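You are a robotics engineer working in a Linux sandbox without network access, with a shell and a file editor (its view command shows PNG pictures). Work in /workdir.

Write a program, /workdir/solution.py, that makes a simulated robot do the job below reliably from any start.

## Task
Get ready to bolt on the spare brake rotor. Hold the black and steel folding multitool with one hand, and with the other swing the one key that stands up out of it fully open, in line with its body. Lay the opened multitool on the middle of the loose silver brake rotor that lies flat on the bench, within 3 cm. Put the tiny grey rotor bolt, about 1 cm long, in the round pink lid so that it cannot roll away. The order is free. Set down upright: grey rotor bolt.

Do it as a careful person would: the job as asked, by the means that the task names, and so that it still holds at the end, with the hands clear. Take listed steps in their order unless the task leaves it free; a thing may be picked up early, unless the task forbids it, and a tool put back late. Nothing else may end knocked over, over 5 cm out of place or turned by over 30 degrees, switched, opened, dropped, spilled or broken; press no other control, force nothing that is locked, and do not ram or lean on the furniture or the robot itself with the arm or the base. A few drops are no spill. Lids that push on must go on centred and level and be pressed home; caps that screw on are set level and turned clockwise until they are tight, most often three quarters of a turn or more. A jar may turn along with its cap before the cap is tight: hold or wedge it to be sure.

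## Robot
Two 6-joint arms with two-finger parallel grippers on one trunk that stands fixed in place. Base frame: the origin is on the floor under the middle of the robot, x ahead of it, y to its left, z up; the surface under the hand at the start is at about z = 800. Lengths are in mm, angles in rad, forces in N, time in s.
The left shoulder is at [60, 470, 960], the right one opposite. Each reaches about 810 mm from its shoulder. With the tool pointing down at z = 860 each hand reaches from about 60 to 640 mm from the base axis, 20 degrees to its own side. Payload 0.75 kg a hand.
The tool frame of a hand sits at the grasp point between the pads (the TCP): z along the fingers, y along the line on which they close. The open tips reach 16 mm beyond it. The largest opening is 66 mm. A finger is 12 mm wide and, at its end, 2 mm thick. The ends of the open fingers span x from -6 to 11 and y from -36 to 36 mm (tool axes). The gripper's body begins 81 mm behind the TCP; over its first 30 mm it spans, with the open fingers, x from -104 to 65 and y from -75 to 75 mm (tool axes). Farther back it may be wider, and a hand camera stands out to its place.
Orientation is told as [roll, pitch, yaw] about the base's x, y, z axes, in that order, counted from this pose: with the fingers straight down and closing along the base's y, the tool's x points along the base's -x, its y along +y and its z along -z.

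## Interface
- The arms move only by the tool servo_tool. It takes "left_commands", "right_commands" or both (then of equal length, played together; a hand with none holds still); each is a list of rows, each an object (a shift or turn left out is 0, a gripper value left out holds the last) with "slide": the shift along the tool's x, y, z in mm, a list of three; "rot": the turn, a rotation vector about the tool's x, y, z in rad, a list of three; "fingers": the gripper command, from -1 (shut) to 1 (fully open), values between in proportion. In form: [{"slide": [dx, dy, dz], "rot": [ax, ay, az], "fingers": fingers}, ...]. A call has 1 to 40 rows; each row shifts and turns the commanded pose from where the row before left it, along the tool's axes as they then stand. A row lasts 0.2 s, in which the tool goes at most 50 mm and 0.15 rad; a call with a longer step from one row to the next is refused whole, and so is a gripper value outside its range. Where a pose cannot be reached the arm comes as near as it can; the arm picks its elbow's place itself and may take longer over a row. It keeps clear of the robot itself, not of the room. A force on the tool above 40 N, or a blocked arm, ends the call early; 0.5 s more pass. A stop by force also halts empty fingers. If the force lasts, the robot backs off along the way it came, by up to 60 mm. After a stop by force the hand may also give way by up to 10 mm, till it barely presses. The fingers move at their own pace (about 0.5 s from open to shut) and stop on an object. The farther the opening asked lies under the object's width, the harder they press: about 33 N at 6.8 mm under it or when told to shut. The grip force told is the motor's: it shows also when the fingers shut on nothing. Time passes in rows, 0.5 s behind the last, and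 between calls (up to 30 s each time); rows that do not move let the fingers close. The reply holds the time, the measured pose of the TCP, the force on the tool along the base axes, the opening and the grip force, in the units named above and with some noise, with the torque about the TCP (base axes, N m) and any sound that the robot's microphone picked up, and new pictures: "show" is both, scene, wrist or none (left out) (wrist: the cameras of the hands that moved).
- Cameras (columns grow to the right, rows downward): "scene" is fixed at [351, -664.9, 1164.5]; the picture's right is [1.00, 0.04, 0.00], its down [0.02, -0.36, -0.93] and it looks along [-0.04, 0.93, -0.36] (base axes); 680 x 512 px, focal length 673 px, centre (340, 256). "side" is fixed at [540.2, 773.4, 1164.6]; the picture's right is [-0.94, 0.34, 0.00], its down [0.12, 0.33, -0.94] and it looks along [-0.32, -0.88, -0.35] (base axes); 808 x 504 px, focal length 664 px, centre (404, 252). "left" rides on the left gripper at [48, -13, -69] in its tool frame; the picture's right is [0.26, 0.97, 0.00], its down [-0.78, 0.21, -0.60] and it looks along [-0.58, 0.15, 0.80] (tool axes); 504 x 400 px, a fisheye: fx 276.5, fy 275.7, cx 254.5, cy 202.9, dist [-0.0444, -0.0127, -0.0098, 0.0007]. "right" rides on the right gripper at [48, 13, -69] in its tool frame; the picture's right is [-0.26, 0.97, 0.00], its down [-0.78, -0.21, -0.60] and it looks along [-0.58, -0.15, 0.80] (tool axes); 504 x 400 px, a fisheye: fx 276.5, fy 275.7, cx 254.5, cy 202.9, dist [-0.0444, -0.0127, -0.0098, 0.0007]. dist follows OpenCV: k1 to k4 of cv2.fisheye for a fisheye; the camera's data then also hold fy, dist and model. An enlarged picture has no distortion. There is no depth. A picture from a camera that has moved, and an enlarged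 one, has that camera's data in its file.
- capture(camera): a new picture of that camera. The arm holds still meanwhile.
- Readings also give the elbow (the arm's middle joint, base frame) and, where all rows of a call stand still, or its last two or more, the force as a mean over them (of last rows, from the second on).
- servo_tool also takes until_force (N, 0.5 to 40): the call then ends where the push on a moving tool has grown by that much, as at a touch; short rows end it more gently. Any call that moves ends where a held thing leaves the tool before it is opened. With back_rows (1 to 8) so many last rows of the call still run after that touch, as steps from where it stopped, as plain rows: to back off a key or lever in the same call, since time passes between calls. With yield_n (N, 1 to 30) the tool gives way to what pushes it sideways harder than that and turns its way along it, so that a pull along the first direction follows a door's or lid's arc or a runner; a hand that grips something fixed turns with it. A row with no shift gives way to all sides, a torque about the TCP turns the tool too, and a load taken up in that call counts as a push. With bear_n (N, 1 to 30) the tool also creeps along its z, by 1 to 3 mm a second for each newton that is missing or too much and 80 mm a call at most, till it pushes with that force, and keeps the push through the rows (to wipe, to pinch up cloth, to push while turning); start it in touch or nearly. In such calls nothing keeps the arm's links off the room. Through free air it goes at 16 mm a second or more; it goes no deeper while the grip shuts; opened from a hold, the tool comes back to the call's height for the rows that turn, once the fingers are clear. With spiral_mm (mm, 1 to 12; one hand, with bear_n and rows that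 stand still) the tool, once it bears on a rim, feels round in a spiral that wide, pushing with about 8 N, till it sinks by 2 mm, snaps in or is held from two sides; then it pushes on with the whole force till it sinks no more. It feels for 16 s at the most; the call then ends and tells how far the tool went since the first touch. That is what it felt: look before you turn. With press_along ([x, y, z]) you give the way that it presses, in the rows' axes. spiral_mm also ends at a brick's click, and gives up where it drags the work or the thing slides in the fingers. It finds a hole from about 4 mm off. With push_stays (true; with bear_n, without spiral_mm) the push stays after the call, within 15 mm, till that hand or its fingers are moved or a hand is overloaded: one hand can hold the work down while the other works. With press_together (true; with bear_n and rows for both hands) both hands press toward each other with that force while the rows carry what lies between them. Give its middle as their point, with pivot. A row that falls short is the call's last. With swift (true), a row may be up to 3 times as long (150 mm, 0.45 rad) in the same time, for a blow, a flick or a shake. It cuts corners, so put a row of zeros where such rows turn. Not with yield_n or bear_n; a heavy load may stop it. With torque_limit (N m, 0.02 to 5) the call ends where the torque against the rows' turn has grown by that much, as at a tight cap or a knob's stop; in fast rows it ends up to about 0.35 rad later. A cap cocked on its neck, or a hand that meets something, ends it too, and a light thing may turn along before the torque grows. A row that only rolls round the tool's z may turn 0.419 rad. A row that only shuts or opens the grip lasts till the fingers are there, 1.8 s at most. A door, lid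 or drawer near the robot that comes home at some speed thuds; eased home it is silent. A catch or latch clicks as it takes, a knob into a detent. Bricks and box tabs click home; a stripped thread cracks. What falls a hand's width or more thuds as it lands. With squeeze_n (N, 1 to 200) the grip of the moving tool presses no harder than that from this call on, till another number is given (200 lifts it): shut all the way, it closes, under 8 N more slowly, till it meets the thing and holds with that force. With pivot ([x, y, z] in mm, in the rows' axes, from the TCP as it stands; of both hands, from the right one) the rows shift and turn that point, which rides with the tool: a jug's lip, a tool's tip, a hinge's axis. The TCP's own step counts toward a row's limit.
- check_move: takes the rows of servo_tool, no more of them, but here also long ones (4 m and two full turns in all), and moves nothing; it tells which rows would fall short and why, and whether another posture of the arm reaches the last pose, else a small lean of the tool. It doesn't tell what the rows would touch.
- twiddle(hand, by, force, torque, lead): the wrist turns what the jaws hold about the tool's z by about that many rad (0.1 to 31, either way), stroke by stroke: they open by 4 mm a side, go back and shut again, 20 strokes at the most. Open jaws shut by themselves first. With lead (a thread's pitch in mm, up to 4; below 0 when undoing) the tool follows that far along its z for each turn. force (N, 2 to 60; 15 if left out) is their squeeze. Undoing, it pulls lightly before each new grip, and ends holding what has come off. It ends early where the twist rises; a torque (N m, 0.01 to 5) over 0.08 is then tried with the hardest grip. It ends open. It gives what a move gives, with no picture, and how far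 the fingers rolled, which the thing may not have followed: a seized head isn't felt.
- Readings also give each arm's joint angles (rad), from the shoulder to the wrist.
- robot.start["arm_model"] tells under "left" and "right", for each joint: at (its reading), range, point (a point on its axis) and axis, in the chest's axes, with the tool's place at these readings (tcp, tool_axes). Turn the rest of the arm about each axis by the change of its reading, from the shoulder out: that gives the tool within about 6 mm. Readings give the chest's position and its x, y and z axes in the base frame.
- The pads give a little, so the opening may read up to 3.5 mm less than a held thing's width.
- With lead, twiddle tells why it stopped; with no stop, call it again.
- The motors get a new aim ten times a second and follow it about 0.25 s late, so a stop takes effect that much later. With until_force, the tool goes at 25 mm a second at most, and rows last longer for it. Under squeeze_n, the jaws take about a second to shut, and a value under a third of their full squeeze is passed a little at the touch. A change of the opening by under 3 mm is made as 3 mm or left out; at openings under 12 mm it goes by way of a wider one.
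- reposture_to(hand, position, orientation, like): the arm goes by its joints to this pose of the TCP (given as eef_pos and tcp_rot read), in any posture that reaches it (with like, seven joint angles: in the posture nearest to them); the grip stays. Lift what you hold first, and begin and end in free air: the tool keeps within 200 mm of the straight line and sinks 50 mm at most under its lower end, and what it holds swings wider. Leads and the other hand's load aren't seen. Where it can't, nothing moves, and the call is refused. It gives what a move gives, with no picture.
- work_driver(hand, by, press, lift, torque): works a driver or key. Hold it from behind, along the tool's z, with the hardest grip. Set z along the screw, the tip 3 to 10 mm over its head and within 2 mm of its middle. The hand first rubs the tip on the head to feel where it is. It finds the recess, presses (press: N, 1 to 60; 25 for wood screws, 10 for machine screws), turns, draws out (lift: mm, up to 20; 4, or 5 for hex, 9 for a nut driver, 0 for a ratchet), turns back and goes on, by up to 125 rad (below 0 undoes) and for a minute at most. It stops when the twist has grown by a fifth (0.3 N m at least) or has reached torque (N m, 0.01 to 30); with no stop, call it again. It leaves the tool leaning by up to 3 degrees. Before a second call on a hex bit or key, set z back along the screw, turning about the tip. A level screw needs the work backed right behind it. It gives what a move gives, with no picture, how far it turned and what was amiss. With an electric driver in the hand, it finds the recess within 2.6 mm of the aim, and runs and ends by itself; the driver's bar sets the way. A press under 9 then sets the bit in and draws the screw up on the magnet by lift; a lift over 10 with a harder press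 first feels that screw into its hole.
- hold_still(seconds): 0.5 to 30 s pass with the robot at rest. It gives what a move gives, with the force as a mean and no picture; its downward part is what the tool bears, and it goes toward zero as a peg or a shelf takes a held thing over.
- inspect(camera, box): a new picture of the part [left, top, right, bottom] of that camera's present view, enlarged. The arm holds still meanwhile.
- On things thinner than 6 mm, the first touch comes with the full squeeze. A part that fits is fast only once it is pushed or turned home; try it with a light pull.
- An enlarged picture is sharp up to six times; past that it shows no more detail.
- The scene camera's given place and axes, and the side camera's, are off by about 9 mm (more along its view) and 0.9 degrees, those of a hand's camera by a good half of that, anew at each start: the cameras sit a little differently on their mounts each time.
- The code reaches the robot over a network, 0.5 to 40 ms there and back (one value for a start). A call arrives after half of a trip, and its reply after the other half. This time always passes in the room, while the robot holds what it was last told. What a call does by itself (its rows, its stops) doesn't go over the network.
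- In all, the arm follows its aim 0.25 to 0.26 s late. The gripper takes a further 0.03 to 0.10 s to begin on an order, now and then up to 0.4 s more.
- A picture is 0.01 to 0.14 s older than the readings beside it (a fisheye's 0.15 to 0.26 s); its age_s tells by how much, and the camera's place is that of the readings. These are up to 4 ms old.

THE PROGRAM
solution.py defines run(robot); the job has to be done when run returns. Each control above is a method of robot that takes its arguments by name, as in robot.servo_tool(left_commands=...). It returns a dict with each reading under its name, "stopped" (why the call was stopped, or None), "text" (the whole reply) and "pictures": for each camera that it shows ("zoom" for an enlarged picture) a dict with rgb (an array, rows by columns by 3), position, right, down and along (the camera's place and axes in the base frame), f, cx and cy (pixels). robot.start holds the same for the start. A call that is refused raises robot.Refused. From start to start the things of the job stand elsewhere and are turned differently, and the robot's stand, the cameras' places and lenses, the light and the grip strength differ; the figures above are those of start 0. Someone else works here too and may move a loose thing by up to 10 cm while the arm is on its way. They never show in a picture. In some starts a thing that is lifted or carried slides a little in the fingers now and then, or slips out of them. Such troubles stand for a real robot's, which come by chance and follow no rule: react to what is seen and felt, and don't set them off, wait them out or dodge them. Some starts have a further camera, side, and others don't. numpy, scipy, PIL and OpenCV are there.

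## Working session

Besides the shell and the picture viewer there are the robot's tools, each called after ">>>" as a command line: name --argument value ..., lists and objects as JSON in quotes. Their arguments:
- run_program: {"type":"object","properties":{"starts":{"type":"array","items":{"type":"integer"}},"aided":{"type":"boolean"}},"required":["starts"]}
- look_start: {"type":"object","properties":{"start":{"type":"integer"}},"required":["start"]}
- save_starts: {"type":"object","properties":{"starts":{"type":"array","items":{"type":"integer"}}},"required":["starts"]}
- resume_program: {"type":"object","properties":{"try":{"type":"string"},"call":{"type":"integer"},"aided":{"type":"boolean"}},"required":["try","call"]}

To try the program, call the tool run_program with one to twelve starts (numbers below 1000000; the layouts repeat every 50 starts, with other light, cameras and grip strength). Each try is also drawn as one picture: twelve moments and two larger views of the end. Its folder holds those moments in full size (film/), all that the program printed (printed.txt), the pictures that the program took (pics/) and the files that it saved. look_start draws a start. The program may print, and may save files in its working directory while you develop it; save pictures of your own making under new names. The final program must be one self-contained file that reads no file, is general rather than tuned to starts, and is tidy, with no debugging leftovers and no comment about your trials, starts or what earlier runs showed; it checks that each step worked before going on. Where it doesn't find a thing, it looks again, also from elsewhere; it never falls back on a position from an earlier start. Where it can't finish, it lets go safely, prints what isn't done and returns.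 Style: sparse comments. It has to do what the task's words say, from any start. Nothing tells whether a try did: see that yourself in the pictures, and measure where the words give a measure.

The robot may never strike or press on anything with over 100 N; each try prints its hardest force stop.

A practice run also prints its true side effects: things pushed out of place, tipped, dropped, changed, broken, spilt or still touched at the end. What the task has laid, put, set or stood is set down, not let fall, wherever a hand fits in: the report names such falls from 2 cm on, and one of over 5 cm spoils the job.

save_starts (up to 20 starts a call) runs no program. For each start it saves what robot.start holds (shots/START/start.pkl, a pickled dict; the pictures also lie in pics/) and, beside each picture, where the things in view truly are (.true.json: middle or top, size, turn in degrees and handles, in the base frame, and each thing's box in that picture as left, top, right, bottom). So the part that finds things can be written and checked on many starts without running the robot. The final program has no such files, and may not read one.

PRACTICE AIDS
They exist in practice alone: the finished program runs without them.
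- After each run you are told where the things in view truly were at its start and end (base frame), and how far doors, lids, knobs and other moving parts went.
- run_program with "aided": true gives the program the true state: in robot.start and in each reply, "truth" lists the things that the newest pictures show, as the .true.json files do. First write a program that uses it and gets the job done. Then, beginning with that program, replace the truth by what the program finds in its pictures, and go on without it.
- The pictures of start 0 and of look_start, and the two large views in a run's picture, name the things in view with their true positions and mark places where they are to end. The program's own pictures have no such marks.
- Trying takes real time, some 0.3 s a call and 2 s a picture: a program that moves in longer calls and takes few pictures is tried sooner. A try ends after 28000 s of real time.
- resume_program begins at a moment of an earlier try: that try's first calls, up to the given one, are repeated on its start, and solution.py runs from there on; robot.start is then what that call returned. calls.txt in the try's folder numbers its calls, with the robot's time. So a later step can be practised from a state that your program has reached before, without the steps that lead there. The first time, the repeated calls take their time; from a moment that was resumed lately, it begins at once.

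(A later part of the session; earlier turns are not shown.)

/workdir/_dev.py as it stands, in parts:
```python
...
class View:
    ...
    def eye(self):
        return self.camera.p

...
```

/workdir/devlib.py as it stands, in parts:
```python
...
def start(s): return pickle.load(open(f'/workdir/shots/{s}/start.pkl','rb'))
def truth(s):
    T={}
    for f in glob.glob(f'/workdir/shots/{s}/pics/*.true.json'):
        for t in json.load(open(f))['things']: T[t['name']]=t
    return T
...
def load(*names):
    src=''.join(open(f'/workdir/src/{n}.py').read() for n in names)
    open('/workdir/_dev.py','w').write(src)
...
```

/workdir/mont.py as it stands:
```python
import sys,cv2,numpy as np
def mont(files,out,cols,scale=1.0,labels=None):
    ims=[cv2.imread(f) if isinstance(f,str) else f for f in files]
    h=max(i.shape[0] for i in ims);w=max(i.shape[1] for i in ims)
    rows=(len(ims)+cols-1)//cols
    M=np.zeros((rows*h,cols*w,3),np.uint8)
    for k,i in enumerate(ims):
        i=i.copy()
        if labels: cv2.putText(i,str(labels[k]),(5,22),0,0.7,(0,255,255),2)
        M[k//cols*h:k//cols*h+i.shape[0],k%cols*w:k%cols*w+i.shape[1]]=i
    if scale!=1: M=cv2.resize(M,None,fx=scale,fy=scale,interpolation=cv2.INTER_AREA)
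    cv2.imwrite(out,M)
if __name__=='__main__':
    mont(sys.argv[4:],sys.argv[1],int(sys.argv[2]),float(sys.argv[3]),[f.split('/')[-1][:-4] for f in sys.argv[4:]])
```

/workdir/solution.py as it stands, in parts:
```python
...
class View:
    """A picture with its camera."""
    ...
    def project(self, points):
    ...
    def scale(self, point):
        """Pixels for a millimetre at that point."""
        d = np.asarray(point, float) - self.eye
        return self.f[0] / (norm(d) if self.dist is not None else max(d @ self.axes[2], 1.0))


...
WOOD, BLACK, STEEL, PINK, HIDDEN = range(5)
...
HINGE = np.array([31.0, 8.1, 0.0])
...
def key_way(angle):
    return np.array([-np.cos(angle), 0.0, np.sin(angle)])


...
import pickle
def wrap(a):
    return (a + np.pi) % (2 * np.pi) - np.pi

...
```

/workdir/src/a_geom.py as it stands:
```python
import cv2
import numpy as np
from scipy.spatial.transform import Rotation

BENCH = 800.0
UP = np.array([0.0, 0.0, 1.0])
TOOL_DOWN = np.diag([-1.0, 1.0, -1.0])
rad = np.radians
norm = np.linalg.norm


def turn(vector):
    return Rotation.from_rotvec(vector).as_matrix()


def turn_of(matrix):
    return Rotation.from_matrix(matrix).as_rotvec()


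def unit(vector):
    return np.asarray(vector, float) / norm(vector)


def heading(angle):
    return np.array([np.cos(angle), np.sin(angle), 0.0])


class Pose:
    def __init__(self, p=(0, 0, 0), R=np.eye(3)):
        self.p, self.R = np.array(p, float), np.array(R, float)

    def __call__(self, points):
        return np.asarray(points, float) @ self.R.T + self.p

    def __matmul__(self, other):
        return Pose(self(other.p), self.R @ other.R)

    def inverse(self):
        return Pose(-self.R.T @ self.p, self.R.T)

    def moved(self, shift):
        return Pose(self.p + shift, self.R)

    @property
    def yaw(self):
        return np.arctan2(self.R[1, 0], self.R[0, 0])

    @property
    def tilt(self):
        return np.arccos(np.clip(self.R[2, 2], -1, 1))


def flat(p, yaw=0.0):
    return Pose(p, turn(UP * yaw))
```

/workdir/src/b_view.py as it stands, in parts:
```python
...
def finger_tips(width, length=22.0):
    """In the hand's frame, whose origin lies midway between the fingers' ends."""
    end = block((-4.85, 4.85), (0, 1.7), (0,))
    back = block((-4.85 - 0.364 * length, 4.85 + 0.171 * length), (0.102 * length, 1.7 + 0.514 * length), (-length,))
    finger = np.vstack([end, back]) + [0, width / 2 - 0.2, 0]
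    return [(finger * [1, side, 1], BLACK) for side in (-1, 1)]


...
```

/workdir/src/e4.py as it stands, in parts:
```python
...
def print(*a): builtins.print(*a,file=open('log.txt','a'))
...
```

View /workdir/start0/pics/000_scene.png

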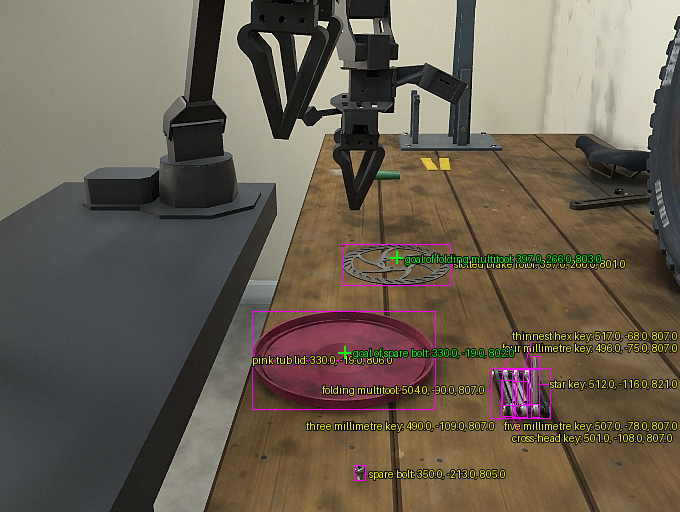

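```bash
cd /workdir && ls runs/007_start0 runs/007_start0/pics; cat src/e3.py; python3 -c "
from devlib import *
T=truth(0)
for k,v in T.items(): print(k,v)
d=start(0)
print(d.keys()); print(d['arm_model']['left'])
"; cat t5.py t6.py
```

```text
runs/007_start0:
calls.txt
film
film.png
log.pkl
pics
printed.txt
solution.py

runs/007_start0/pics:
000_left.json
000_left.png
000_right.json
000_right.png
000_scene.json
000_scene.png
000_side.json
000_side.png
006_zoom.json
006_zoom.png
009_zoom.json
009_zoom.png
011_zoom.json
011_zoom.png
015_zoom.json
015_zoom.png
019_zoom.json
019_zoom.png
022_zoom.json
022_zoom.png
025_zoom.json
025_zoom.png
030_zoom.json
030_zoom.png
034_zoom.json
034_zoom.png
039_zoom.json
039_zoom.png
043_zoom.json
043_zoom.png
048_zoom.json
048_zoom.png
052_zoom.json
052_zoom.png
057_zoom.json
057_zoom.png
059_zoom.json
059_zoom.png
062_zoom.json
062_zoom.png
066_zoom.json
066_zoom.png
069_zoom.json
069_zoom.png
073_zoom.json
073_zoom.png
076_zoom.json
076_zoom.png
079_zoom.json
079_zoom.png
083_zoom.json
083_zoom.png
086_zoom.json
086_zoom.png
091_zoom.json
091_zoom.png
095_zoom.json
095_zoom.png
100_zoom.json
100_zoom.png
104_zoom.json
104_zoom.png
109_zoom.json
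109_zoom.png
113_zoom.json
113_zoom.png
def run(robot):
    T={t['name']:t for t in robot.start['truth']}
    m=np.array(T['folding multitool']['centre'])
    A={h:Arm(robot,h) for h in ('left','right')}
    log=[]
    park={'left':Pose([330,430,960],tool_axes(0)),'right':Pose([330,-430,960],tool_axes(0))}
    for h in A: A[h].go(park[h])
    for h,a in A.items():
        az=np.arctan2(*(m-a.shoulder)[1::-1])
        a.go(Pose([*(m-heading(az)*170)[:2],930],tool_axes(az)))
        for w in (66,44,22):
            a.hold(3,opening=w)
            log.append(('finger',h,a.reply,a.zoom(a.pose([0,0,14]),w/2+12)))
        a.hold(1,opening=66)
        def shot(tag):
            a.hold(1)
            log.append((tag,h,a.reply,a.zoom(m,70)))
        for back,side,z,dy,tilt in ((150,0,900,0,0),(100,60,890,0,.3),(100,-60,890,0,.3),(200,0,930,0,0),(120,0,950,0,0.2),(120,0,890,.8,0),(120,0,890,-.8,0)):
            g=Pose([*(m-heading(az)*back+heading(az+np.pi/2)*side)[:2],z],tool_axes(az+dy,tilt))
            if a.posture(g)[0]>585: print('skip');continue
            a.go(g);shot('far')
        g=Pose([*(m-heading(az)*110)[:2],880],tool_axes(az,.3))
        for d in np.vstack([np.eye(3),-np.eye(3)]):
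            a.go(g.moved(d*15));a.go(g);shot('back')
        a.go(park[h])
    for e in log: e[2].pop('pictures',None)
    pickle.dump((T,log),open('log.pkl','wb'))
folding multitool {'name': 'folding multitool', 'centre': [504.0, -90.0, 807.0], 'size': [76.0, 39.0, 14.0], 'yaw': -90.0, 'tilt': 0, 'foot_top_z': [800.0, 814.0]}
star key {'name': 'star key', 'centre': [512.0, -116.0, 821.0], 'moves': 'turns', 'axis': [1.0, 0.0, 0.0], 'pivot': [512.0, -121.0, 807.0], 'now': 70.0, 'shut_open': [0.0, 180.0]}
slotted brake rotor {'name': 'slotted brake rotor', 'centre': [397.0, 266.0, 801.0], 'size': [160.0, 160.0, 2.0], 'yaw': 16.0, 'tilt': 0, 'foot_top_z': [800.0, 802.0], 'box': [336, 124, 456, 236]}
spare bolt {'name': 'spare bolt', 'centre': [350.0, -213.0, 805.0], 'size': [9.0, 9.0, 11.0], 'yaw': -108.0, 'tilt': 0, 'foot_top_z': [800.0, 811.0], 'box': [11, 61, 23, 76]}
pink lid {'name': 'pink lid', 'top': [330.0, -19.0, 802.0], 'size': [120.0, 120.0], 'yaw': -109.0}
pink tub lid {'name': 'pink tub lid', 'centre': [330.0, -19.0, 806.0], 'size': [195.0, 195.0, 12.0], 'yaw': -109.0, 'tilt': 0, 'foot_top_z': [800.0, 812.0], 'box': [38, -54, 276, 169]}
four millimetre key {'name': 'four millimetre key', 'centre': [496.0, -75.0, 807.0], 'moves': 'turns', 'axis': [-1.0, 0.0, 0.0], 'pivot': [496.0, -59.0, 807.0], 'now': -0.0, 'shut_open': [0.0, 180.0]}
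five millimetre key {'name': 'five millimetre key', 'centre': [507.0, -78.0, 807.0], 'moves': 'turns', 'axis': [-1.0, 0.0, 0.0], 'pivot': [507.0, -59.0, 807.0], 'now': -0.0, 'shut_open': [0.0, 180.0]}
thinnest hex key {'name': 'thinnest hex key', 'centre': [517.0, -68.0, 807.0], 'moves': 'turns', 'axis': [-1.0, 0.0, 0.0], 'pivot': [517.0, -59.0, 807.0], 'now': -0.0, 'shut_open': [0.0, 180.0]}
three millimetre key {'name': 'three millimetre key', 'centre': [490.0, -109.0, 807.0], 'moves': 'turns', 'axis': [1.0, 0.0, 0.0], 'pivot': [490.0, -121.0, 807.0], 'now': -0.0, 'shut_open': [0.0, 180.0]}
cross-head key {'name': 'cross-head key', 'centre': [501.0, -108.0, 807.0], 'moves': 'turns', 'axis': [1.0, 0.0, 0.0], 'pivot': [501.0, -121.0, 807.0], 'now': -0.0, 'shut_open': [0.0, 180.0]}
dict_keys(['stopped', 'text', 'time_s', 'left_eef_pos', 'left_tcp_rot', 'left_contact_force', 'left_moment', 'left_gripper_width', 'left_finger_force', 'left_joint angles', 'left_elbow', 'right_eef_pos', 'right_tcp_rot', 'right_contact_force', 'right_moment', 'right_gripper_width', 'right_finger_force', 'right_joint angles', 'right_elbow', 'chest position', 'chest axes', 'pictures', 'arm_model'])
{'at': [0.94161, 0.47159, 0.0, 1.213, 0.00122, 1.46904, 0.93899], 'range': [[-3.05433, 3.05433], [-1.81514, 1.22173], [0.0, 0.0], [0.03491, 3.10669], [-3.05433, 3.05433], [-1.8326, 2.19911], [-3.05433, 3.05433]], 'point': [[60.0, 470.0, -48.0], [60.0, 470.0, 0.0], [60.0, 470.0, 0.0], [171.4, 316.9, 240.2], [288.4, 156.3, 217.5], [346.9, 76.0, 206.1], [346.0, 76.9, 101.4]], 'axis': [[0.0, 0.0, -1.0], [0.8085, 0.5886, 0.0], [0.0, 0.0, 0.0], [0.8085, 0.5886, 0.0], [-0.5847, 0.8032, 0.1136], [0.8084, 0.5887, -0.0013], [0.0082, -0.0091, 0.9999]], 'slides': [False, False, False, False, False, False, False],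 'tcp': [345.3, 77.8, 6.4], 'tool_axes': [[-1.0, 0.0016, 0.0074], [0.0016, 1.0, 0.009], [-0.0074, 0.0091, -0.9999]]}
from devlib import *
load('a_geom','b_view')
import _dev as M
from _dev import *
from scipy.optimize import least_squares
def tpose(r,h): return Pose(r[h+'_eef_pos'],Rotation.from_euler('xyz',r[h+'_tcp_rot']).as_matrix()@TOOL_DOWN)
def toolview(z,P):
    v=View(z);v.eye=P.inverse()(v.eye);v.axes=v.axes@P.R;v.smooth=cv2.GaussianBlur(v.tones,(0,0),.8);return v
data=[];k=0
for s in (0,13,49):
    T,log=pickle.load(open(f'runs/007_start{s}/log.pkl','rb'))
    for h in ('left','right'):
        for tag,hh,r,z in log:
            if tag=='finger' and hh==h: data.append((k,toolview(z,tpose(r,h)),r[h+'_gripper_width']))
        k+=1
def fingers(w,q):
    a,t,sa,sb,sy,gap,sy2,dz=q[:8];L=22
    out=[]
    for s in (-1,1):
        y=w/2+gap
        out.append((np.array([[x,s*(y+yy),16+dz*np.sign(x)] for x in (-a,a) for yy in (0,t)]+[[x,s*(y+yy),16-L] for x in (-a-sa*L,a+sb*L) for yy in (sy2*L,t+sy*L)]),BLACK))
    return out
q=np.array([5,1.2,.28,.28,.42,0,0.0,0]);sh=[]
for i in range(k):
    _,v,w=data[3*i];parts=fingers(w,q)
    best=None
    for dx in (-6,0,6):
        for dy in (-6,0,6):
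            P,s=fit(v,parts,Pose([dx,dy,0]),[8,8,8,.002,.002,.002],(30,20,12,8,5,3))
            if best is None or s>best[1]: best=P,s
    print(i,best[0].p,best[1]);sh.append([*best[0].p,0,0,0])
x=np.concatenate([q,np.ravel(sh)])
def PP(x,i): return Pose(x[8+6*i:11+6*i],turn(x[11+6*i:14+6*i]))
for reach in (10,6,4,3,2):
    obs=[]
    for i,v,w in data:
        P=PP(x,i);pts,n,st=edges(v,placed(fingers(w,x),P),spacing=5)
        kk=P.inverse()(pts)[:,2]>-4;pts,n,st=pts[kk],n[kk],st[kk]
        off,s=match_edges(v,pts,n,st,reach)
        obs.append((v.project(pts)+n*off[:,None])[s>0.4])
    def res(x):
        r=[]
        for (i,v,w),o in zip(data,obs):
            hs=[cv2.convexHull(v.project(PP(x,i)(p)).astype('f4')) for p,_ in fingers(w,x)]
            r+=[max(cv2.pointPolygonTest(h,(float(a),float(b)),True) for h in hs) for a,b in o]
        return np.array(r+[(x[2]-x[3])*30]+list(x[8:].reshape(-1,6)[:,3:].ravel()*200))
    E=np.array([.05,.05,.003,.003,.003,.05,.003,.05]+[.05,.05,.05,.001,.001,.001]*k)
    s=least_squares(res,x,loss='cauchy',f_scale=max(.7,reach/4),x_scale=E,jac=lambda x:np.stack([(res(x+e)-res(x-e))/(2*e.max()) for e in np.diag(E)],1),max_nfev=8)
    x=s.x;print(reach,np.round(x[:8],3).tolist(),np.median(abs(s.fun)),len(s.fun))
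print(x[8:].reshape(-1,6)*[1,1,1,57,57,57])
pickle.dump(x,open('fing.pkl','wb'))
mont([overlay(M,v,placed(fingers(w,x),PP(x,i)),1,False) for i,v,w in data[:6]],'v/a.png',6,0.63)
from devlib import *
load('a_geom','b_view')
import _dev as M
from _dev import *
np.set_printoptions(precision=1)
def tpose(r,h): return Pose(r[h+'_eef_pos'],Rotation.from_euler('xyz',r[h+'_tcp_rot']).as_matrix()@TOOL_DOWN)
x=pickle.load(open('fing.pkl','rb'))[8:].reshape(-1,6);k=0;out=[]
for s in (0,13,49):
    T,log=pickle.load(open(f'runs/007_start{s}/log.pkl','rb'))
    P=flat(T['folding multitool']['centre'],-np.pi/2);parts=multitool_parts(rad(70))
    for h in ('left','right'):
        print(s,h)
        for tag,hh,r,z in log:
            if tag=='finger' or hh!=h: continue
            tp=tpose(r,h);v=View(z,tp.R@([4,0,0]-x[k,:3]))
            idx,_=paint(placed(parts,P),v.eye,v.project,(v.h,v.w))
            st=np.array([s for _,s in parts]+[0]);tm=TONES[st[idx]]*TONE_WEIGHT
            ys,xs=np.nonzero(idx>=0);y0,y1,x0,x1=max(ys.min()-10,0),ys.max()+10,max(xs.min()-10,0),xs.max()+10
            rr=cv2.matchTemplate(cv2.GaussianBlur(v.tones*TONE_WEIGHT,(0,0),3),cv2.GaussianBlur(tm[y0:y1,x0:x1],(0,0),3),cv2.TM_CCOEFF_NORMED)
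            _,sc,_,(xx,y)=cv2.minMaxLoc(rr)
            uv=v.project(P.p)+[xx-x0,y-y0];P0=Pose(v.eye+v.ray(uv)*norm(P.p-v.eye),P.R)
            Q,sh=fit(v,parts,P0,[10,10,10,.1,.1,.1],(12,10,8,6,4,3,2,2,2))
            true=P@Q.inverse()@tp
            if sh>0.6:
                out.append((s,h,r[h+'_joint angles'],tp,true))
                if s!=49: print(' ',tag,round(sh,2),'dp',true.p-tp.p,'dR',np.degrees(turn_of(true.R@tp.R.T)),'q',np.round(r[h+'_joint angles'],2).tolist())
        k+=1
pickle.dump(out,open('kin.pkl','wb'))
```

```bash
cd /workdir && python3 mont.py v/a.png 3 0.8 runs/007_start0/pics/006_zoom.png runs/007_start0/pics/011_zoom.png runs/007_start0/pics/015_zoom.png runs/007_start0/pics/019_zoom.png runs/007_start0/pics/034_zoom.png runs/007_start0/pics/073_zoom.png; ls runs/007_start0/film
```

```text
00_0s.png
01_5s.png
02_17s.png
03_23s.png
04_28s.png
05_33s.png
06_45s.png
07_52s.png
08_58s.png
09_65s.png
10_75s.png
11_80s.png
```

View /workdir/v/a.png

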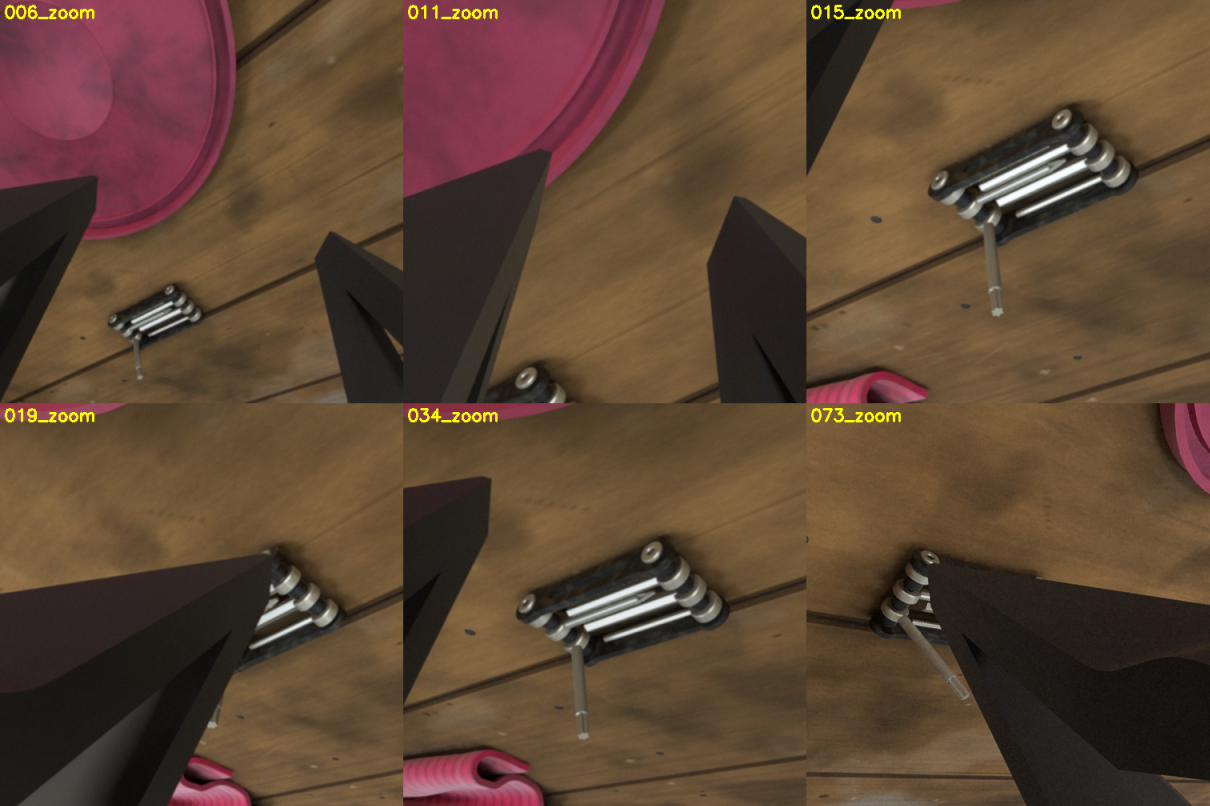

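View /workdir/runs/007_start0/film.png

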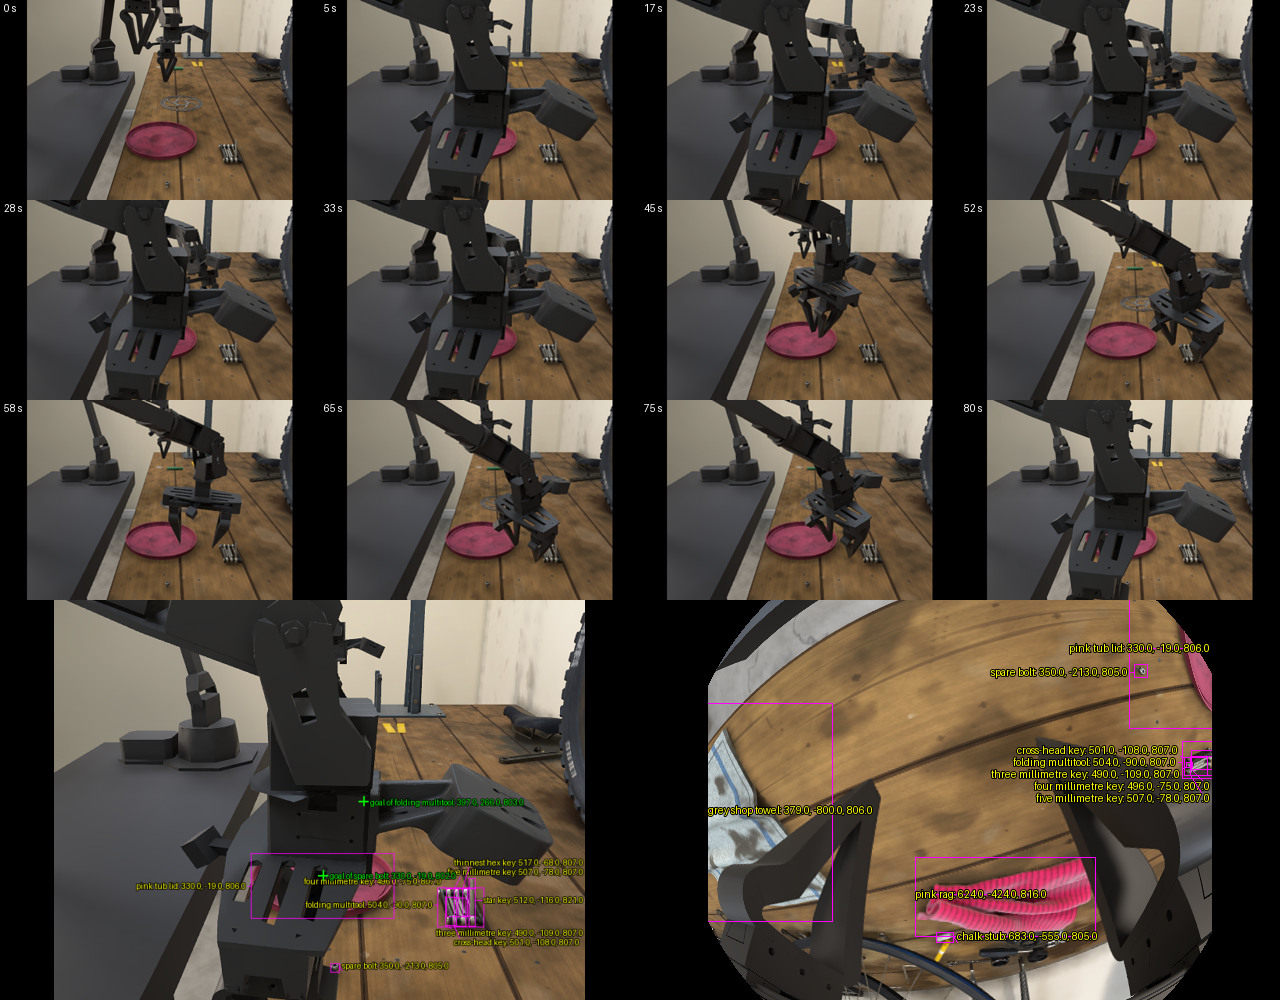

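```bash
cd /workdir && cat > t9.py <<'E'
import pickle,numpy as np
np.set_printoptions(precision=1,suppress=True,linewidth=200)
for s in (1,2):
    log=pickle.load(open(f'runs/008_start{s}/log.pkl','rb'))
    for k in range(6):
        L=log[14*k:14*k+14]
        b=np.array([l[1] for l in L]);q=np.array([l[2] for l in L]);q1=np.array([l[3] for l in L]);q2=np.array([l[4] for l in L])
        d=q1-b;lag=(q-q1)*1000
        hi=[np.median(lag[d[:,j]>0.008,j]) for j in range(6)];lo=[np.median(lag[d[:,j]<-0.008,j]) for j in range(6)]
        sd=[np.std(lag[d[:,j]>0.008,j]) for j in range(6)]
        m=q.mean(0);r=306*np.cos(m[1])+300*np.cos(m[1]-m[2])
        print(s,L[0][0],'r %.0f'%r,'band',(np.array(hi)-lo)/2,'bias',(np.array(hi)+lo)/2,'sd',np.array(sd))
E
python3 t9.py; python3 -c "
from devlib import *
for s in range(50):
    T=truth(s)
    print(s,*[np.array(T[k]['centre'][:2]).astype(int) for k in ('folding multitool','slotted brake rotor','pink tub lid','spare bolt')],end=' | ' if s%2==0 else '\n')
"
```

```text
1 left r 362 band [ 4.  18.1  7.8  3.1  8.   3.3] bias [-3.  -5.2 -8.2  9.8  6.4 -7.6] sd [1.  0.4 2.1 2.8 2.5 1.8]
1 left r 496 band [ 3.5 19.2  6.3  4.7  4.4  3.3] bias [ -3.9   6.9  -1.    8.8   0.3 -11.4] sd [1.4 0.  4.8 2.9 5.2 3.6]
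1 left r 530 band [2.9 nan 5.7 4.  8.6 3.7] bias [ 1.2  nan -9.3  7.8 -0.7  0.2] sd [1.2 nan 9.1 3.3 4.  4.8]
1 right r 362 band [ 4.8 17.9  8.6  4.2  6.6  4.7] bias [ 1.1  7.7 -0.8  1.6 -0.2  2.1] sd [3.2 4.  3.7 3.3 5.6 2.6]
1 right r 495 band [3.6 nan 9.6 5.2 4.6 4.8] bias [ 0.1  nan 10.   3.1 -4.8  1. ] sd [2.3 nan 6.4 1.9 5.  4.7]
1 right r 529 band [ 3.1  nan  8.7 -0.2  3.5  0.7] bias [ 0.2  nan  0.4  4.3 -3.6 -1.2] sd [1.  nan 3.9 3.8 4.3 4.5]
2 left r 362 band [ 3.4 18.4 10.8  5.2  5.8  4.5] bias [-3.2 -3.3 -4.1  7.6  3.8 -7. ] sd [1.8 1.1 0.7 1.5 2.6 3.6]
2 left r 496 band [3.  nan 9.4 5.2 6.9 4.5] bias [ 0.7  nan  2.   3.4 -1.3  2.7] sd [1.1 nan 1.7 2.3 2.3 3.5]
2 left r 530 band [ 2.6  nan 10.5  5.2  4.2  0.4] bias [-2.1  nan  0.7  4.8 -3.2 -1.1] sd [2.1 nan 4.  5.5 4.2 6. ]
2 right r 362 band [ 3.8 17.   9.4  4.2  5.5  5.3] bias [-1.4  4.1 -0.1  1.7  1.   0.8] sd [2.2 2.  4.7 1.  3.9 3. ]
2 right r 496 band [ 2.9 22.6  8.1  3.8  3.3  5.1] bias [-0.9 17.   7.4  4.6 -3.7  0.6] sd [1.4 0.  3.3 2.7 7.2 3. ]
2 right r 530 band [4.  nan 8.6 5.  4.1 0.3] bias [-0.9  nan  1.2  4.5 -4.8 -3.4] sd [1.2 nan 4.8 3.  4.4 7.2]
0 [504 -90] [397 266] [330 -19] [ 350 -213] | 1 [ 496 -168] [311  91] [ 328 -135] [ 420 -346]
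2 [470 -66] [367 202] [318 -65] [ 532 -216] | 3 [494 -88] [368 246] [317 -81] [ 517 -155]
4 [501  53] [389 299] [301 -39] [507 -63] | 5 [565  18] [487 255] [395 -47] [ 455 -227]
6 [ 561 -158] [360 228] [ 373 -114] [ 575 -229] | 7 [ 435 -182] [375 214] [315  -9] [ 537 -181]
8 [591  73] [461 159] [ 360 -153] [ 509 -214] | 9 [509 -59] [478 161] [ 330 -208] [ 481 -333]
10 [481 -94] [487 210] [ 311 -140] [ 429 -254] | 11 [485  63] [433 236] [337 -58] [ 401 -266]
12 [514   9] [348 145] [ 322 -107] [ 401 -251] | 13 [455  17] [426 185] [316 -74] [464 -95]
14 [591 -39] [528 150] [416 -80] [ 374 -250] | 15 [ 570 -142] [411 144] [390 -94] [ 528 -100]
16 [523 -97] [497 223] [320 -89] [ 473 -141] | 17 [490 -31] [408 289] [326 -22] [ 483 -126]
18 [537 -31] [362 235] [ 311 -240] [ 470 -228] | 19 [490  63] [361 245] [ 340 -206] [ 529 -224]
20 [536  49] [399 251] [ 365 -166] [ 506 -171] | 21 [569   2] [377 136] [ 391 -100] [ 404 -262]
22 [522 -26] [313 167] [ 344 -189] [ 480 -241] | 23 [475 -40] [358 249] [320 -53] [ 531 -205]
24 [531  43] [431 194] [355 -53] [ 415 -281] | 25 [503 104] [310 162] [311 -74] [ 531 -173]
26 [531 -40] [495 142] [330 -56] [ 501 -241] | 27 [522 -90] [369 195] [337 -45] [ 377 -306]
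28 [538 152] [369 257] [385 -17] [ 554 -152] | 29 [563 -10] [401 286] [378 -46] [ 433 -269]
30 [511 162] [373 310] [334  -6] [ 315 -169] | 31 [530 101] [314 260] [329 -33] [ 398 -207]
32 [527  50] [377 326] [347  14] [ 335 -198] | 33 [542 -84] [336 210] [329 -19] [ 446 -181]
34 [ 576 -134] [532 200] [401 -53] [ 541 -358] | 35 [510 168] [349 277] [352  78] [ 462 -259]
36 [532 -66] [377 248] [323  18] [ 417 -168] | 37 [534 -76] [326 130] [ 334 -126] [ 363 -259]
38 [477  65] [309 247] [ 310 -132] [ 468 -109] | 39 [ 594 -173] [461 240] [355 -35] [ 505 -157]
40 [572  18] [407 257] [405 -30] [597 -89] | 41 [536 -59] [391 223] [ 364 -144] [ 482 -285]
42 [565 -50] [521 231] [ 377 -110] [ 494 -260] | 43 [558  34] [362 120] [ 367 -212] [ 536 -183]
44 [487 -59] [369 255] [ 318 -156] [ 362 -337] | 45 [522  18] [437 229] [ 348 -107] [ 450 -375]
46 [ 546 -124] [353 298] [320 -56] [ 379 -217] | 47 [483 128] [325 176] [ 304 -139] [ 508 -198]
48 [ 470 -138] [352 253] [340 -80] [ 453 -286] | 49 [438  24] [397 172] [ 321 -135] [ 498 -157]
numpy/_core/fromnumeric.py:3860: RuntimeWarning: Mean of empty slice.
  return _methods._mean(a, axis=axis, dtype=dtype,
numpy/_core/_methods.py:144: RuntimeWarning: invalid value encountered in scalar divide
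  ret = ret.dtype.type(ret / rcount)
numpy/_core/_methods.py:222: RuntimeWarning: Degrees of freedom <= 0 for slice
  ret = _var(a, axis=axis, dtype=dtype, out=out, ddof=ddof,
numpy/_core/_methods.py:180: RuntimeWarning: invalid value encountered in divide
  arrmean = um.true_divide(arrmean, div, out=arrmean,
numpy/_core/_methods.py:214: RuntimeWarning: invalid value encountered in scalar divide
  ret = ret.dtype.type(ret / rcount)
```

```bash
cd /workdir && cat > src/c_arm.py <<'E'


# ---------------------------------------------------------------- arms

class Trouble(Exception):
    """A step did not work."""


TOOL_ON_ARM = turn([0, np.pi / 2, 0])
TIPS = Pose([4.0, 0.0, 16.0])
WIDE = 66.0
JOINT_LAG = np.array([0.003, 0.018, 0.008, 0.004, 0.005, 0.004])


def hand_axes(yaw, tilt=0.0):
    """Fingers down, then leant by tilt toward the heading yaw, which is the side away from the hand's camera."""
    return turn(UP * yaw) @ TOOL_DOWN @ turn([0, -tilt, 0])


class Arm:
    """Moves the hand's frame, making up for the joints' friction and for the error of the readings."""

    def __init__(self, robot, name):
        self.robot, self.name = robot, name
        model = robot.start["arm_model"][name]
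        shoulder, elbow, wrist, tcp = np.array([*(model["point"][k] for k in (1, 3, 5)), model["tcp"]])
        self.shoulder = shoulder + robot.start["chest position"]
        self.links = norm(elbow - shoulder), norm(wrist - elbow), norm(tcp - wrist)
        self.skew, self.rise = np.eye(3), 0.0
        self.lead, self.lags = np.zeros(6), np.array([-JOINT_LAG, JOINT_LAG])
        self.read(robot.start)
        self.aim = self.tcp
        self.lens = View(robot.start["pictures"][name])
        self.mount = (self.tcp @ TIPS).inverse() @ self.lens.camera

    def read(self, reply):
        axes = Rotation.from_euler("xyz", reply[self.name + "_tcp_rot"]).as_matrix() @ TOOL_DOWN
        self.tcp = Pose(reply[self.name + "_eef_pos"], axes)
        self.width = reply[self.name + "_gripper_width"]
        self.stopped = reply["stopped"]

    @property
    def hand(self):
        return Pose(self.tcp.p + self.rise * UP, self.skew @ self.tcp.R) @ TIPS

    def tcp_for(self, hand):
        tcp = hand @ TIPS.inverse()
        return Pose(tcp.p - self.rise * UP, self.skew.T @ tcp.R)

    def azimuth(self, point):
        return np.arctan2(point[1] - self.shoulder[1], point[0] - self.shoulder[0])

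    def joints(self, tcp):
        upper, fore, hand = self.links
        span = tcp.p - hand * tcp.R[:, 2] - self.shoulder
        reach = np.clip(norm(span), 50, upper + fore - 1)
        swing = np.arctan2(span[1], span[0])
        lift = np.arcsin(span[2] / norm(span)) + np.arccos((upper ** 2 + reach ** 2 - fore ** 2) / (2 * upper * reach))
        elbow = np.arccos((reach ** 2 - upper ** 2 - fore ** 2) / (2 * upper * fore))
        w = (turn(UP * swing) @ turn([0, elbow - lift, 0])).T @ tcp.R @ TOOL_ON_ARM.T
        wrist = np.arctan2(w[1, 0], -w[2, 0]), np.arccos(np.clip(w[0, 0], -1, 1)), np.arctan2(w[0, 1], w[0, 2])
        return np.array([swing, lift, elbow, *wrist])

    def tcp_at(self, q):
        upper, fore, hand = self.links
        a = turn(UP * q[0]) @ turn([0, -q[1], 0])
        b = a @ turn([0, q[2], 0])
        axes = b @ Rotation.from_euler("XYX", q[3:]).as_matrix() @ TOOL_ON_ARM
        return Pose(self.shoulder + upper * a[:, 0] + fore * b[:, 0] + hand * axes[:, 2], axes)

    def strain(self, hand):
        """0 for an easy pose, 1 at the edge of what the arm can hold well."""
        tcp = self.tcp_for(hand)
        reach = norm(tcp.p - self.links[2] * tcp.R[:, 2] - self.shoulder)
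        twist, pitch, roll = np.abs(self.joints(tcp)[3:])
        return max(0, (reach - 520) / 70, (260 - reach) / 80, (twist - 1.1) / 0.5, (0.6 - pitch) / 0.35,
                   (pitch - 1.6) / 0.2, (roll - 2.6) / 0.3)

    def send(self, aims, opening=None, **options):
        rows = []
        for aim in aims:
            step = self.aim.inverse() @ aim
            spin = turn_of(step.R)
            n = int(max(norm(step.p) / 49, norm(spin) / 0.148)) + 1
            rows += [{"slide": (turn(-spin * k / n) @ step.p / n).tolist(), "rot": (spin / n).tolist()} for k in range(n)]
            self.aim = aim
        if opening is not None:
            for row, width in zip(rows, np.broadcast_to(opening, len(rows))):
                row["fingers"] = float(np.clip(2 * width / WIDE - 1, -1, 1))
        for i in range(0, len(rows), 40):
            self.read(self.robot.servo_tool(**{self.name + "_commands": rows[i:i + 40]}, **options))
            if self.stopped:
                self.aim, self.lead = self.tcp, np.zeros(6)
                raise Trouble(f"the {self.name} arm was stopped: {self.stopped}")

    def follow(self, hands, opening=None, gain=8.0, free=True):
        """Each joint's aim leads it by the lag that its friction causes; the lags are learnt in free moves."""
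        q, aims = self.joints(self.tcp), []
        self.lead = self.joints(self.aim) - q
        for hand in hands:
            before, q = q, self.joints(self.tcp_for(hand))
            self.lead = np.clip(self.lead + gain * (q - before), *self.lags)
            aims.append(self.tcp_at(q + self.lead))
        self.send(aims + aims[-1:], opening)
        if free:
            lag = np.clip(self.joints(self.aim) - self.joints(self.tcp), -0.06, 0.06)
            self.lags += 0.8 * (self.lead == self.lags) * (lag - self.lags)
            self.lags.sort(0)

    def path(self, goal, speed=30.0):
        def split(hand):
            lean = np.cross(-UP, hand.R[:, 2])
            lean *= np.arccos(np.clip(-hand.R[2, 2], -1, 1)) / max(norm(lean), 1e-9)
            ahead = self.azimuth(hand.p - 200 * hand.R[:, 2])
            yaw = Pose(hand.p, turn(-lean) @ hand.R @ TOOL_DOWN).yaw
            return np.array([*hand.p, *lean, ahead + wrap(yaw - ahead)])

        a = split(self.hand)
        d = split(goal) - a
        n = int(1.4 * max(norm(d[:3]) / speed, norm(d[3:]) / 0.12)) + 2
        shares = (1 - np.cos(np.pi * np.arange(1, n + 1) / n)) / 2
        return [Pose(s[:3], turn(s[3:6]) @ hand_axes(s[6])) for s in a + shares[:, None] * d]

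    def go(self, goal, speed=30.0, opening=None, within=6.0):
        self.follow(self.path(goal, speed), opening)
        for _ in range(6):
            if np.all(np.abs((self.hand.p - goal.p) @ goal.R) < within):
                break
            self.follow([goal], gain=60.0)

    def grip(self, opening, **options):
        self.send([self.aim] * max(np.size(opening), 3), opening, **options)

    def fingers(self):
        return [(self.hand(points), HIDDEN) for points, _ in finger_tips(self.width, 62.0)]

    def look(self, point, radius):
        """An enlarged picture from the hand's camera."""
        lens = self.lens
        lens.camera = self.hand @ self.mount
        half = np.clip(1.1 * lens.scale(point) * radius, 30, 170)
        middle = np.clip(lens.project(point), half, [lens.w - half, lens.h - half])
        box = [int(x) for x in (*(middle - half), *(middle + half))]
        reply = self.robot.inspect(camera=self.name, box=box)
        self.read(reply)
        return View(reply["pictures"]["zoom"], self.hand @ self.mount)

    def correct(self, lean, pose, height):
        """Turns the belief about the hand by lean, and lifts it so that the thing seen at pose lies at height."""
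        seen = self.hand.inverse() @ pose
        self.skew = lean @ self.skew
        self.rise += height - (self.hand @ seen).p[2]
        return self.hand @ seen
E
python3 - <<'E'
import re
s=open('/workdir/src/a_geom.py').read()
if 'def wrap' not in s:
    s=s.replace('def heading(','def wrap(angle):\n    return (angle + np.pi) % (2 * np.pi) - np.pi\n\n\ndef heading(')
    open('/workdir/src/a_geom.py','w').write(s)
E
cat > src/z_spy.py <<'E'


# ---- development only
import pickle, time, traceback
np.set_printoptions(precision=1, suppress=True, linewidth=220)
TRUTH = {}
SPY = {'n': 0, 'last': None, 'views': []}
def log(*a):
    print(*a, file=open('log.txt', 'a'))
class Spy:
    def __init__(s, robot):
        s.r = robot; s.start = robot.start; s.Refused = robot.Refused; s.note(robot.start)
    def note(s, r):
        for t in r.get('truth') or []:
            TRUTH[t['name']] = t
        SPY['last'] = r
    def __getattr__(s, k):
        f = getattr(s.r, k)
        def g(**kw):
            r = f(**kw); SPY['n'] += 1
            if k != 'check_move':
                s.note(r)
                extra = [l for l in r['text'].split('\n') if l and not l.startswith(('left_', 'right_', 'chest', 'time_s', 'left joints', 'right joints', 'truth'))]
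                if k not in ('inspect', 'capture') and extra: log('      TEXT', str(extra)[:600])
            return r
        return g
_send = Arm.send
def send(self, aims, opening=None, **o):
    try:
        _send(self, aims, opening, **o)
    finally:
        r = SPY['last']
        log(f"   #{SPY['n']} {self.name[0]} t{r['time_s']:.1f} n{len(aims)} at", self.hand.p, 'err', self.hand.p - self.goal.p if getattr(self, 'goal', None) else '', 'F', np.array(r[self.name + '_contact_force']),
            'w', self.width, r[self.name + '_finger_force'], 'lag', (1000 * (self.joints(self.aim) - self.joints(self.tcp))).round().astype(int), self.stopped or '')
        self.goal = None
Arm.send = send
_follow = Arm.follow
def follow(self, hands, *a, **k):
    self.goal = hands[-1]
    return _follow(self, hands, *a, **k)
Arm.follow = follow
E
cat > src/e5.py <<'E'

def run(robot):
    robot = Spy(robot)
    L, R = Arm(robot, 'left'), Arm(robot, 'right')
    R.go(Pose([330, -300, 1000], hand_axes(0)))
    M = flat([480, 0, 900], -np.pi / 2)
    def check(arm, goal):
        step = arm.aim.inverse() @ arm.tcp_for(goal)
        r = robot.check_move(**{arm.name + '_commands': [{'slide': step.p.tolist(), 'rot': turn_of(step.R).tolist()}]})
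        return r['text'][:260].replace('\n', ' ')
    for yaw, tilt in ((-90, 45), (-90, 35), (90, -30), (90, -20)):
        g = Pose(M([-25, 0, -4]), hand_axes(rad(yaw), rad(tilt)))
        L.go(g.moved([0, 60, 60])); L.go(g, within=0.5, opening=40)
        log('LEFT', yaw, tilt, L.strain(g), L.joints(L.tcp))
        robot.capture(camera='scene'); robot.capture(camera='side'); robot.capture(camera='left')
        for y2, t2 in ((90, 45), (90, 35), (90, 25), (90, 15), (-90, -35), (-90, -25), (-90, -15)):
            k = Pose(M(HINGE + 38 * key_way(rad(70))), hand_axes(rad(y2), rad(t2)))
            if y2 < 0: continue
            log('  right', y2, t2, round(R.strain(k), 2), check(R, k))
    L.go(Pose([330, 300, 1000], hand_axes(0)))
    rng = np.random.default_rng(0)
    for c, t in (([380, -200, 850], 0), ([540, -150, 850], 0.6)):
        g = Pose(c, hand_axes(R.azimuth(c), t)); R.go(g.moved([0, 0, 60])); log('settle')
        R.go(g, within=0.4)
        for i in range(6):
            log('step'); R.go(g.moved(rng.uniform(-1, 1, 3) * (3 if i % 2 else 12)), within=0.4)
E
cat > build.sh <<'E'
#!/bin/bash
cd /workdir/src; cat $(for n in "$@"; do echo $n.py; done) > ../solution.py; python3 -m py_compile ../solution.py
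E
chmod +x build.sh; ./build.sh a_geom b_view c_arm z_spy e5
```

```text
(no output)
```

>>> run_program --starts '[0]' --aided true

```text
start 0: the program ran to its end; ended at 130 s after 138 calls; force stops 0; side effects: spare bolt tipped; picture: runs/009_start0/film.png
truly, at the start (base frame, mm): folding multitool middle [504.0, -90.0, 807.0], turned -90.0 degrees; star key middle [512.0, -116.0, 821.0], turned to 70.0 degrees (shut 0.0, open 180.0); slotted brake rotor middle [397.0, 266.0, 801.0], turned 16.0 degrees; spare bolt middle [350.0, -213.0, 805.0], turned -108.0 degrees; pink lid top [330.0, -19.0, 802.0], turned -109.0 degrees; pink tub lid middle [330.0, -19.0, 806.0], turned -109.0 degrees; four millimetre key middle [496.0, -75.0, 807.0], turned to -0.0 degrees (shut 0.0, open 180.0); five millimetre key middle [507.0, -78.0, 807.0], turned to -0.0 degrees (shut 0.0, open 180.0); thinnest hex key middle [517.0, -68.0, 807.0], turned to -0.0 degrees (shut 0.0, open 180.0); three millimetre key middle [490.0, -109.0, 807.0], turned to -0.0 degrees (shut 0.0, open 180.0); cross-head key middle [501.0, -108.0, 807.0], turned to -0.0 degrees (shut 0.0, open 180.0)
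truly, at the end (base frame, mm): folding multitool middle [504.0, -90.0, 807.0], turned -90.0 degrees; star key middle [512.0, -116.0, 821.0], turned to 70.0 degrees (shut 0.0, open 180.0); slotted brake rotor middle [397.0, 266.0, 801.0], turned 16.0 degrees; spare bolt middle [428.0, -206.0, 803.0], turned -98.0 degrees; pink lid top [330.0, -19.0, 802.0], turned -109.0 degrees; cross-head key middle [501.0, -108.0, 807.0], turned to -0.0 degrees (shut 0.0, open 180.0); three millimetre key middle [490.0, -109.0, 807.0], turned to -0.0 degrees (shut 0.0, open 180.0); five millimetre key middle [507.0, -78.0, 807.0], turned to -0.0 degrees (shut 0.0, open 180.0); thinnest hex key middle [517.0, -68.0, 807.0], turned to -0.0 degrees (shut 0.0, open 180.0); four millimetre key middle [496.0, -75.0, 807.0], turned to -0.0 degrees (shut 0.0, open 180.0); pink tub lid middle [330.0, -19.0, 806.0], turned -109.0 degrees; pink rag middle [624.0, -424.0, 816.0], its own corners [[625.0, -274.0, 803.0], [603.0, -524.0, 803.0], [605.0, -567.0, 806.0], [737.0, -359.0, 808.0]], 38% lying open; cable adjuster middle [819.0, -201.0, 804.0], turned 132.0 degrees; combination pliers middle [761.0, -357.0, 805.0], turned -173.0 degrees; pliers handle middle [757.0, -375.0, 805.0], turned to 0.0 degrees (shut 0.0, open 32.0); long cap bolt middle [786.0, -399.0, 803.0], turned -167.0 degrees
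truly, parts that move: star key turns from 0 (shut) to 180 (open) degrees: 70 at the start, 70 to 70 on the way, 70 at the end; four millimetre key turns from 0 (shut) to 180 (open) degrees: -0 at the start, -0 to -0 on the way, -0 at the end; five millimetre key turns from 0 (shut) to 180 (open) degrees: -0 at the start, -0 to -0 on the way, -0 at the end; thinnest hex key turns from 0 (shut) to 180 (open) degrees: -0 at the start, -0 to -0 on the way, -0 at the end; three millimetre key turns from 0 (shut) to 180 (open) degrees: -0 at the start, -0 to -0 on the way, -0 at the end; cross-head key turns from 0 (shut) to 180 (open) degrees: -0 at the start, -0 to -0 on the way, -0 at the end; pliers handle turns from 0 (shut) to 32 (open) degrees: 0 at the start, 0 to 0 on the way, 0 at the end
```

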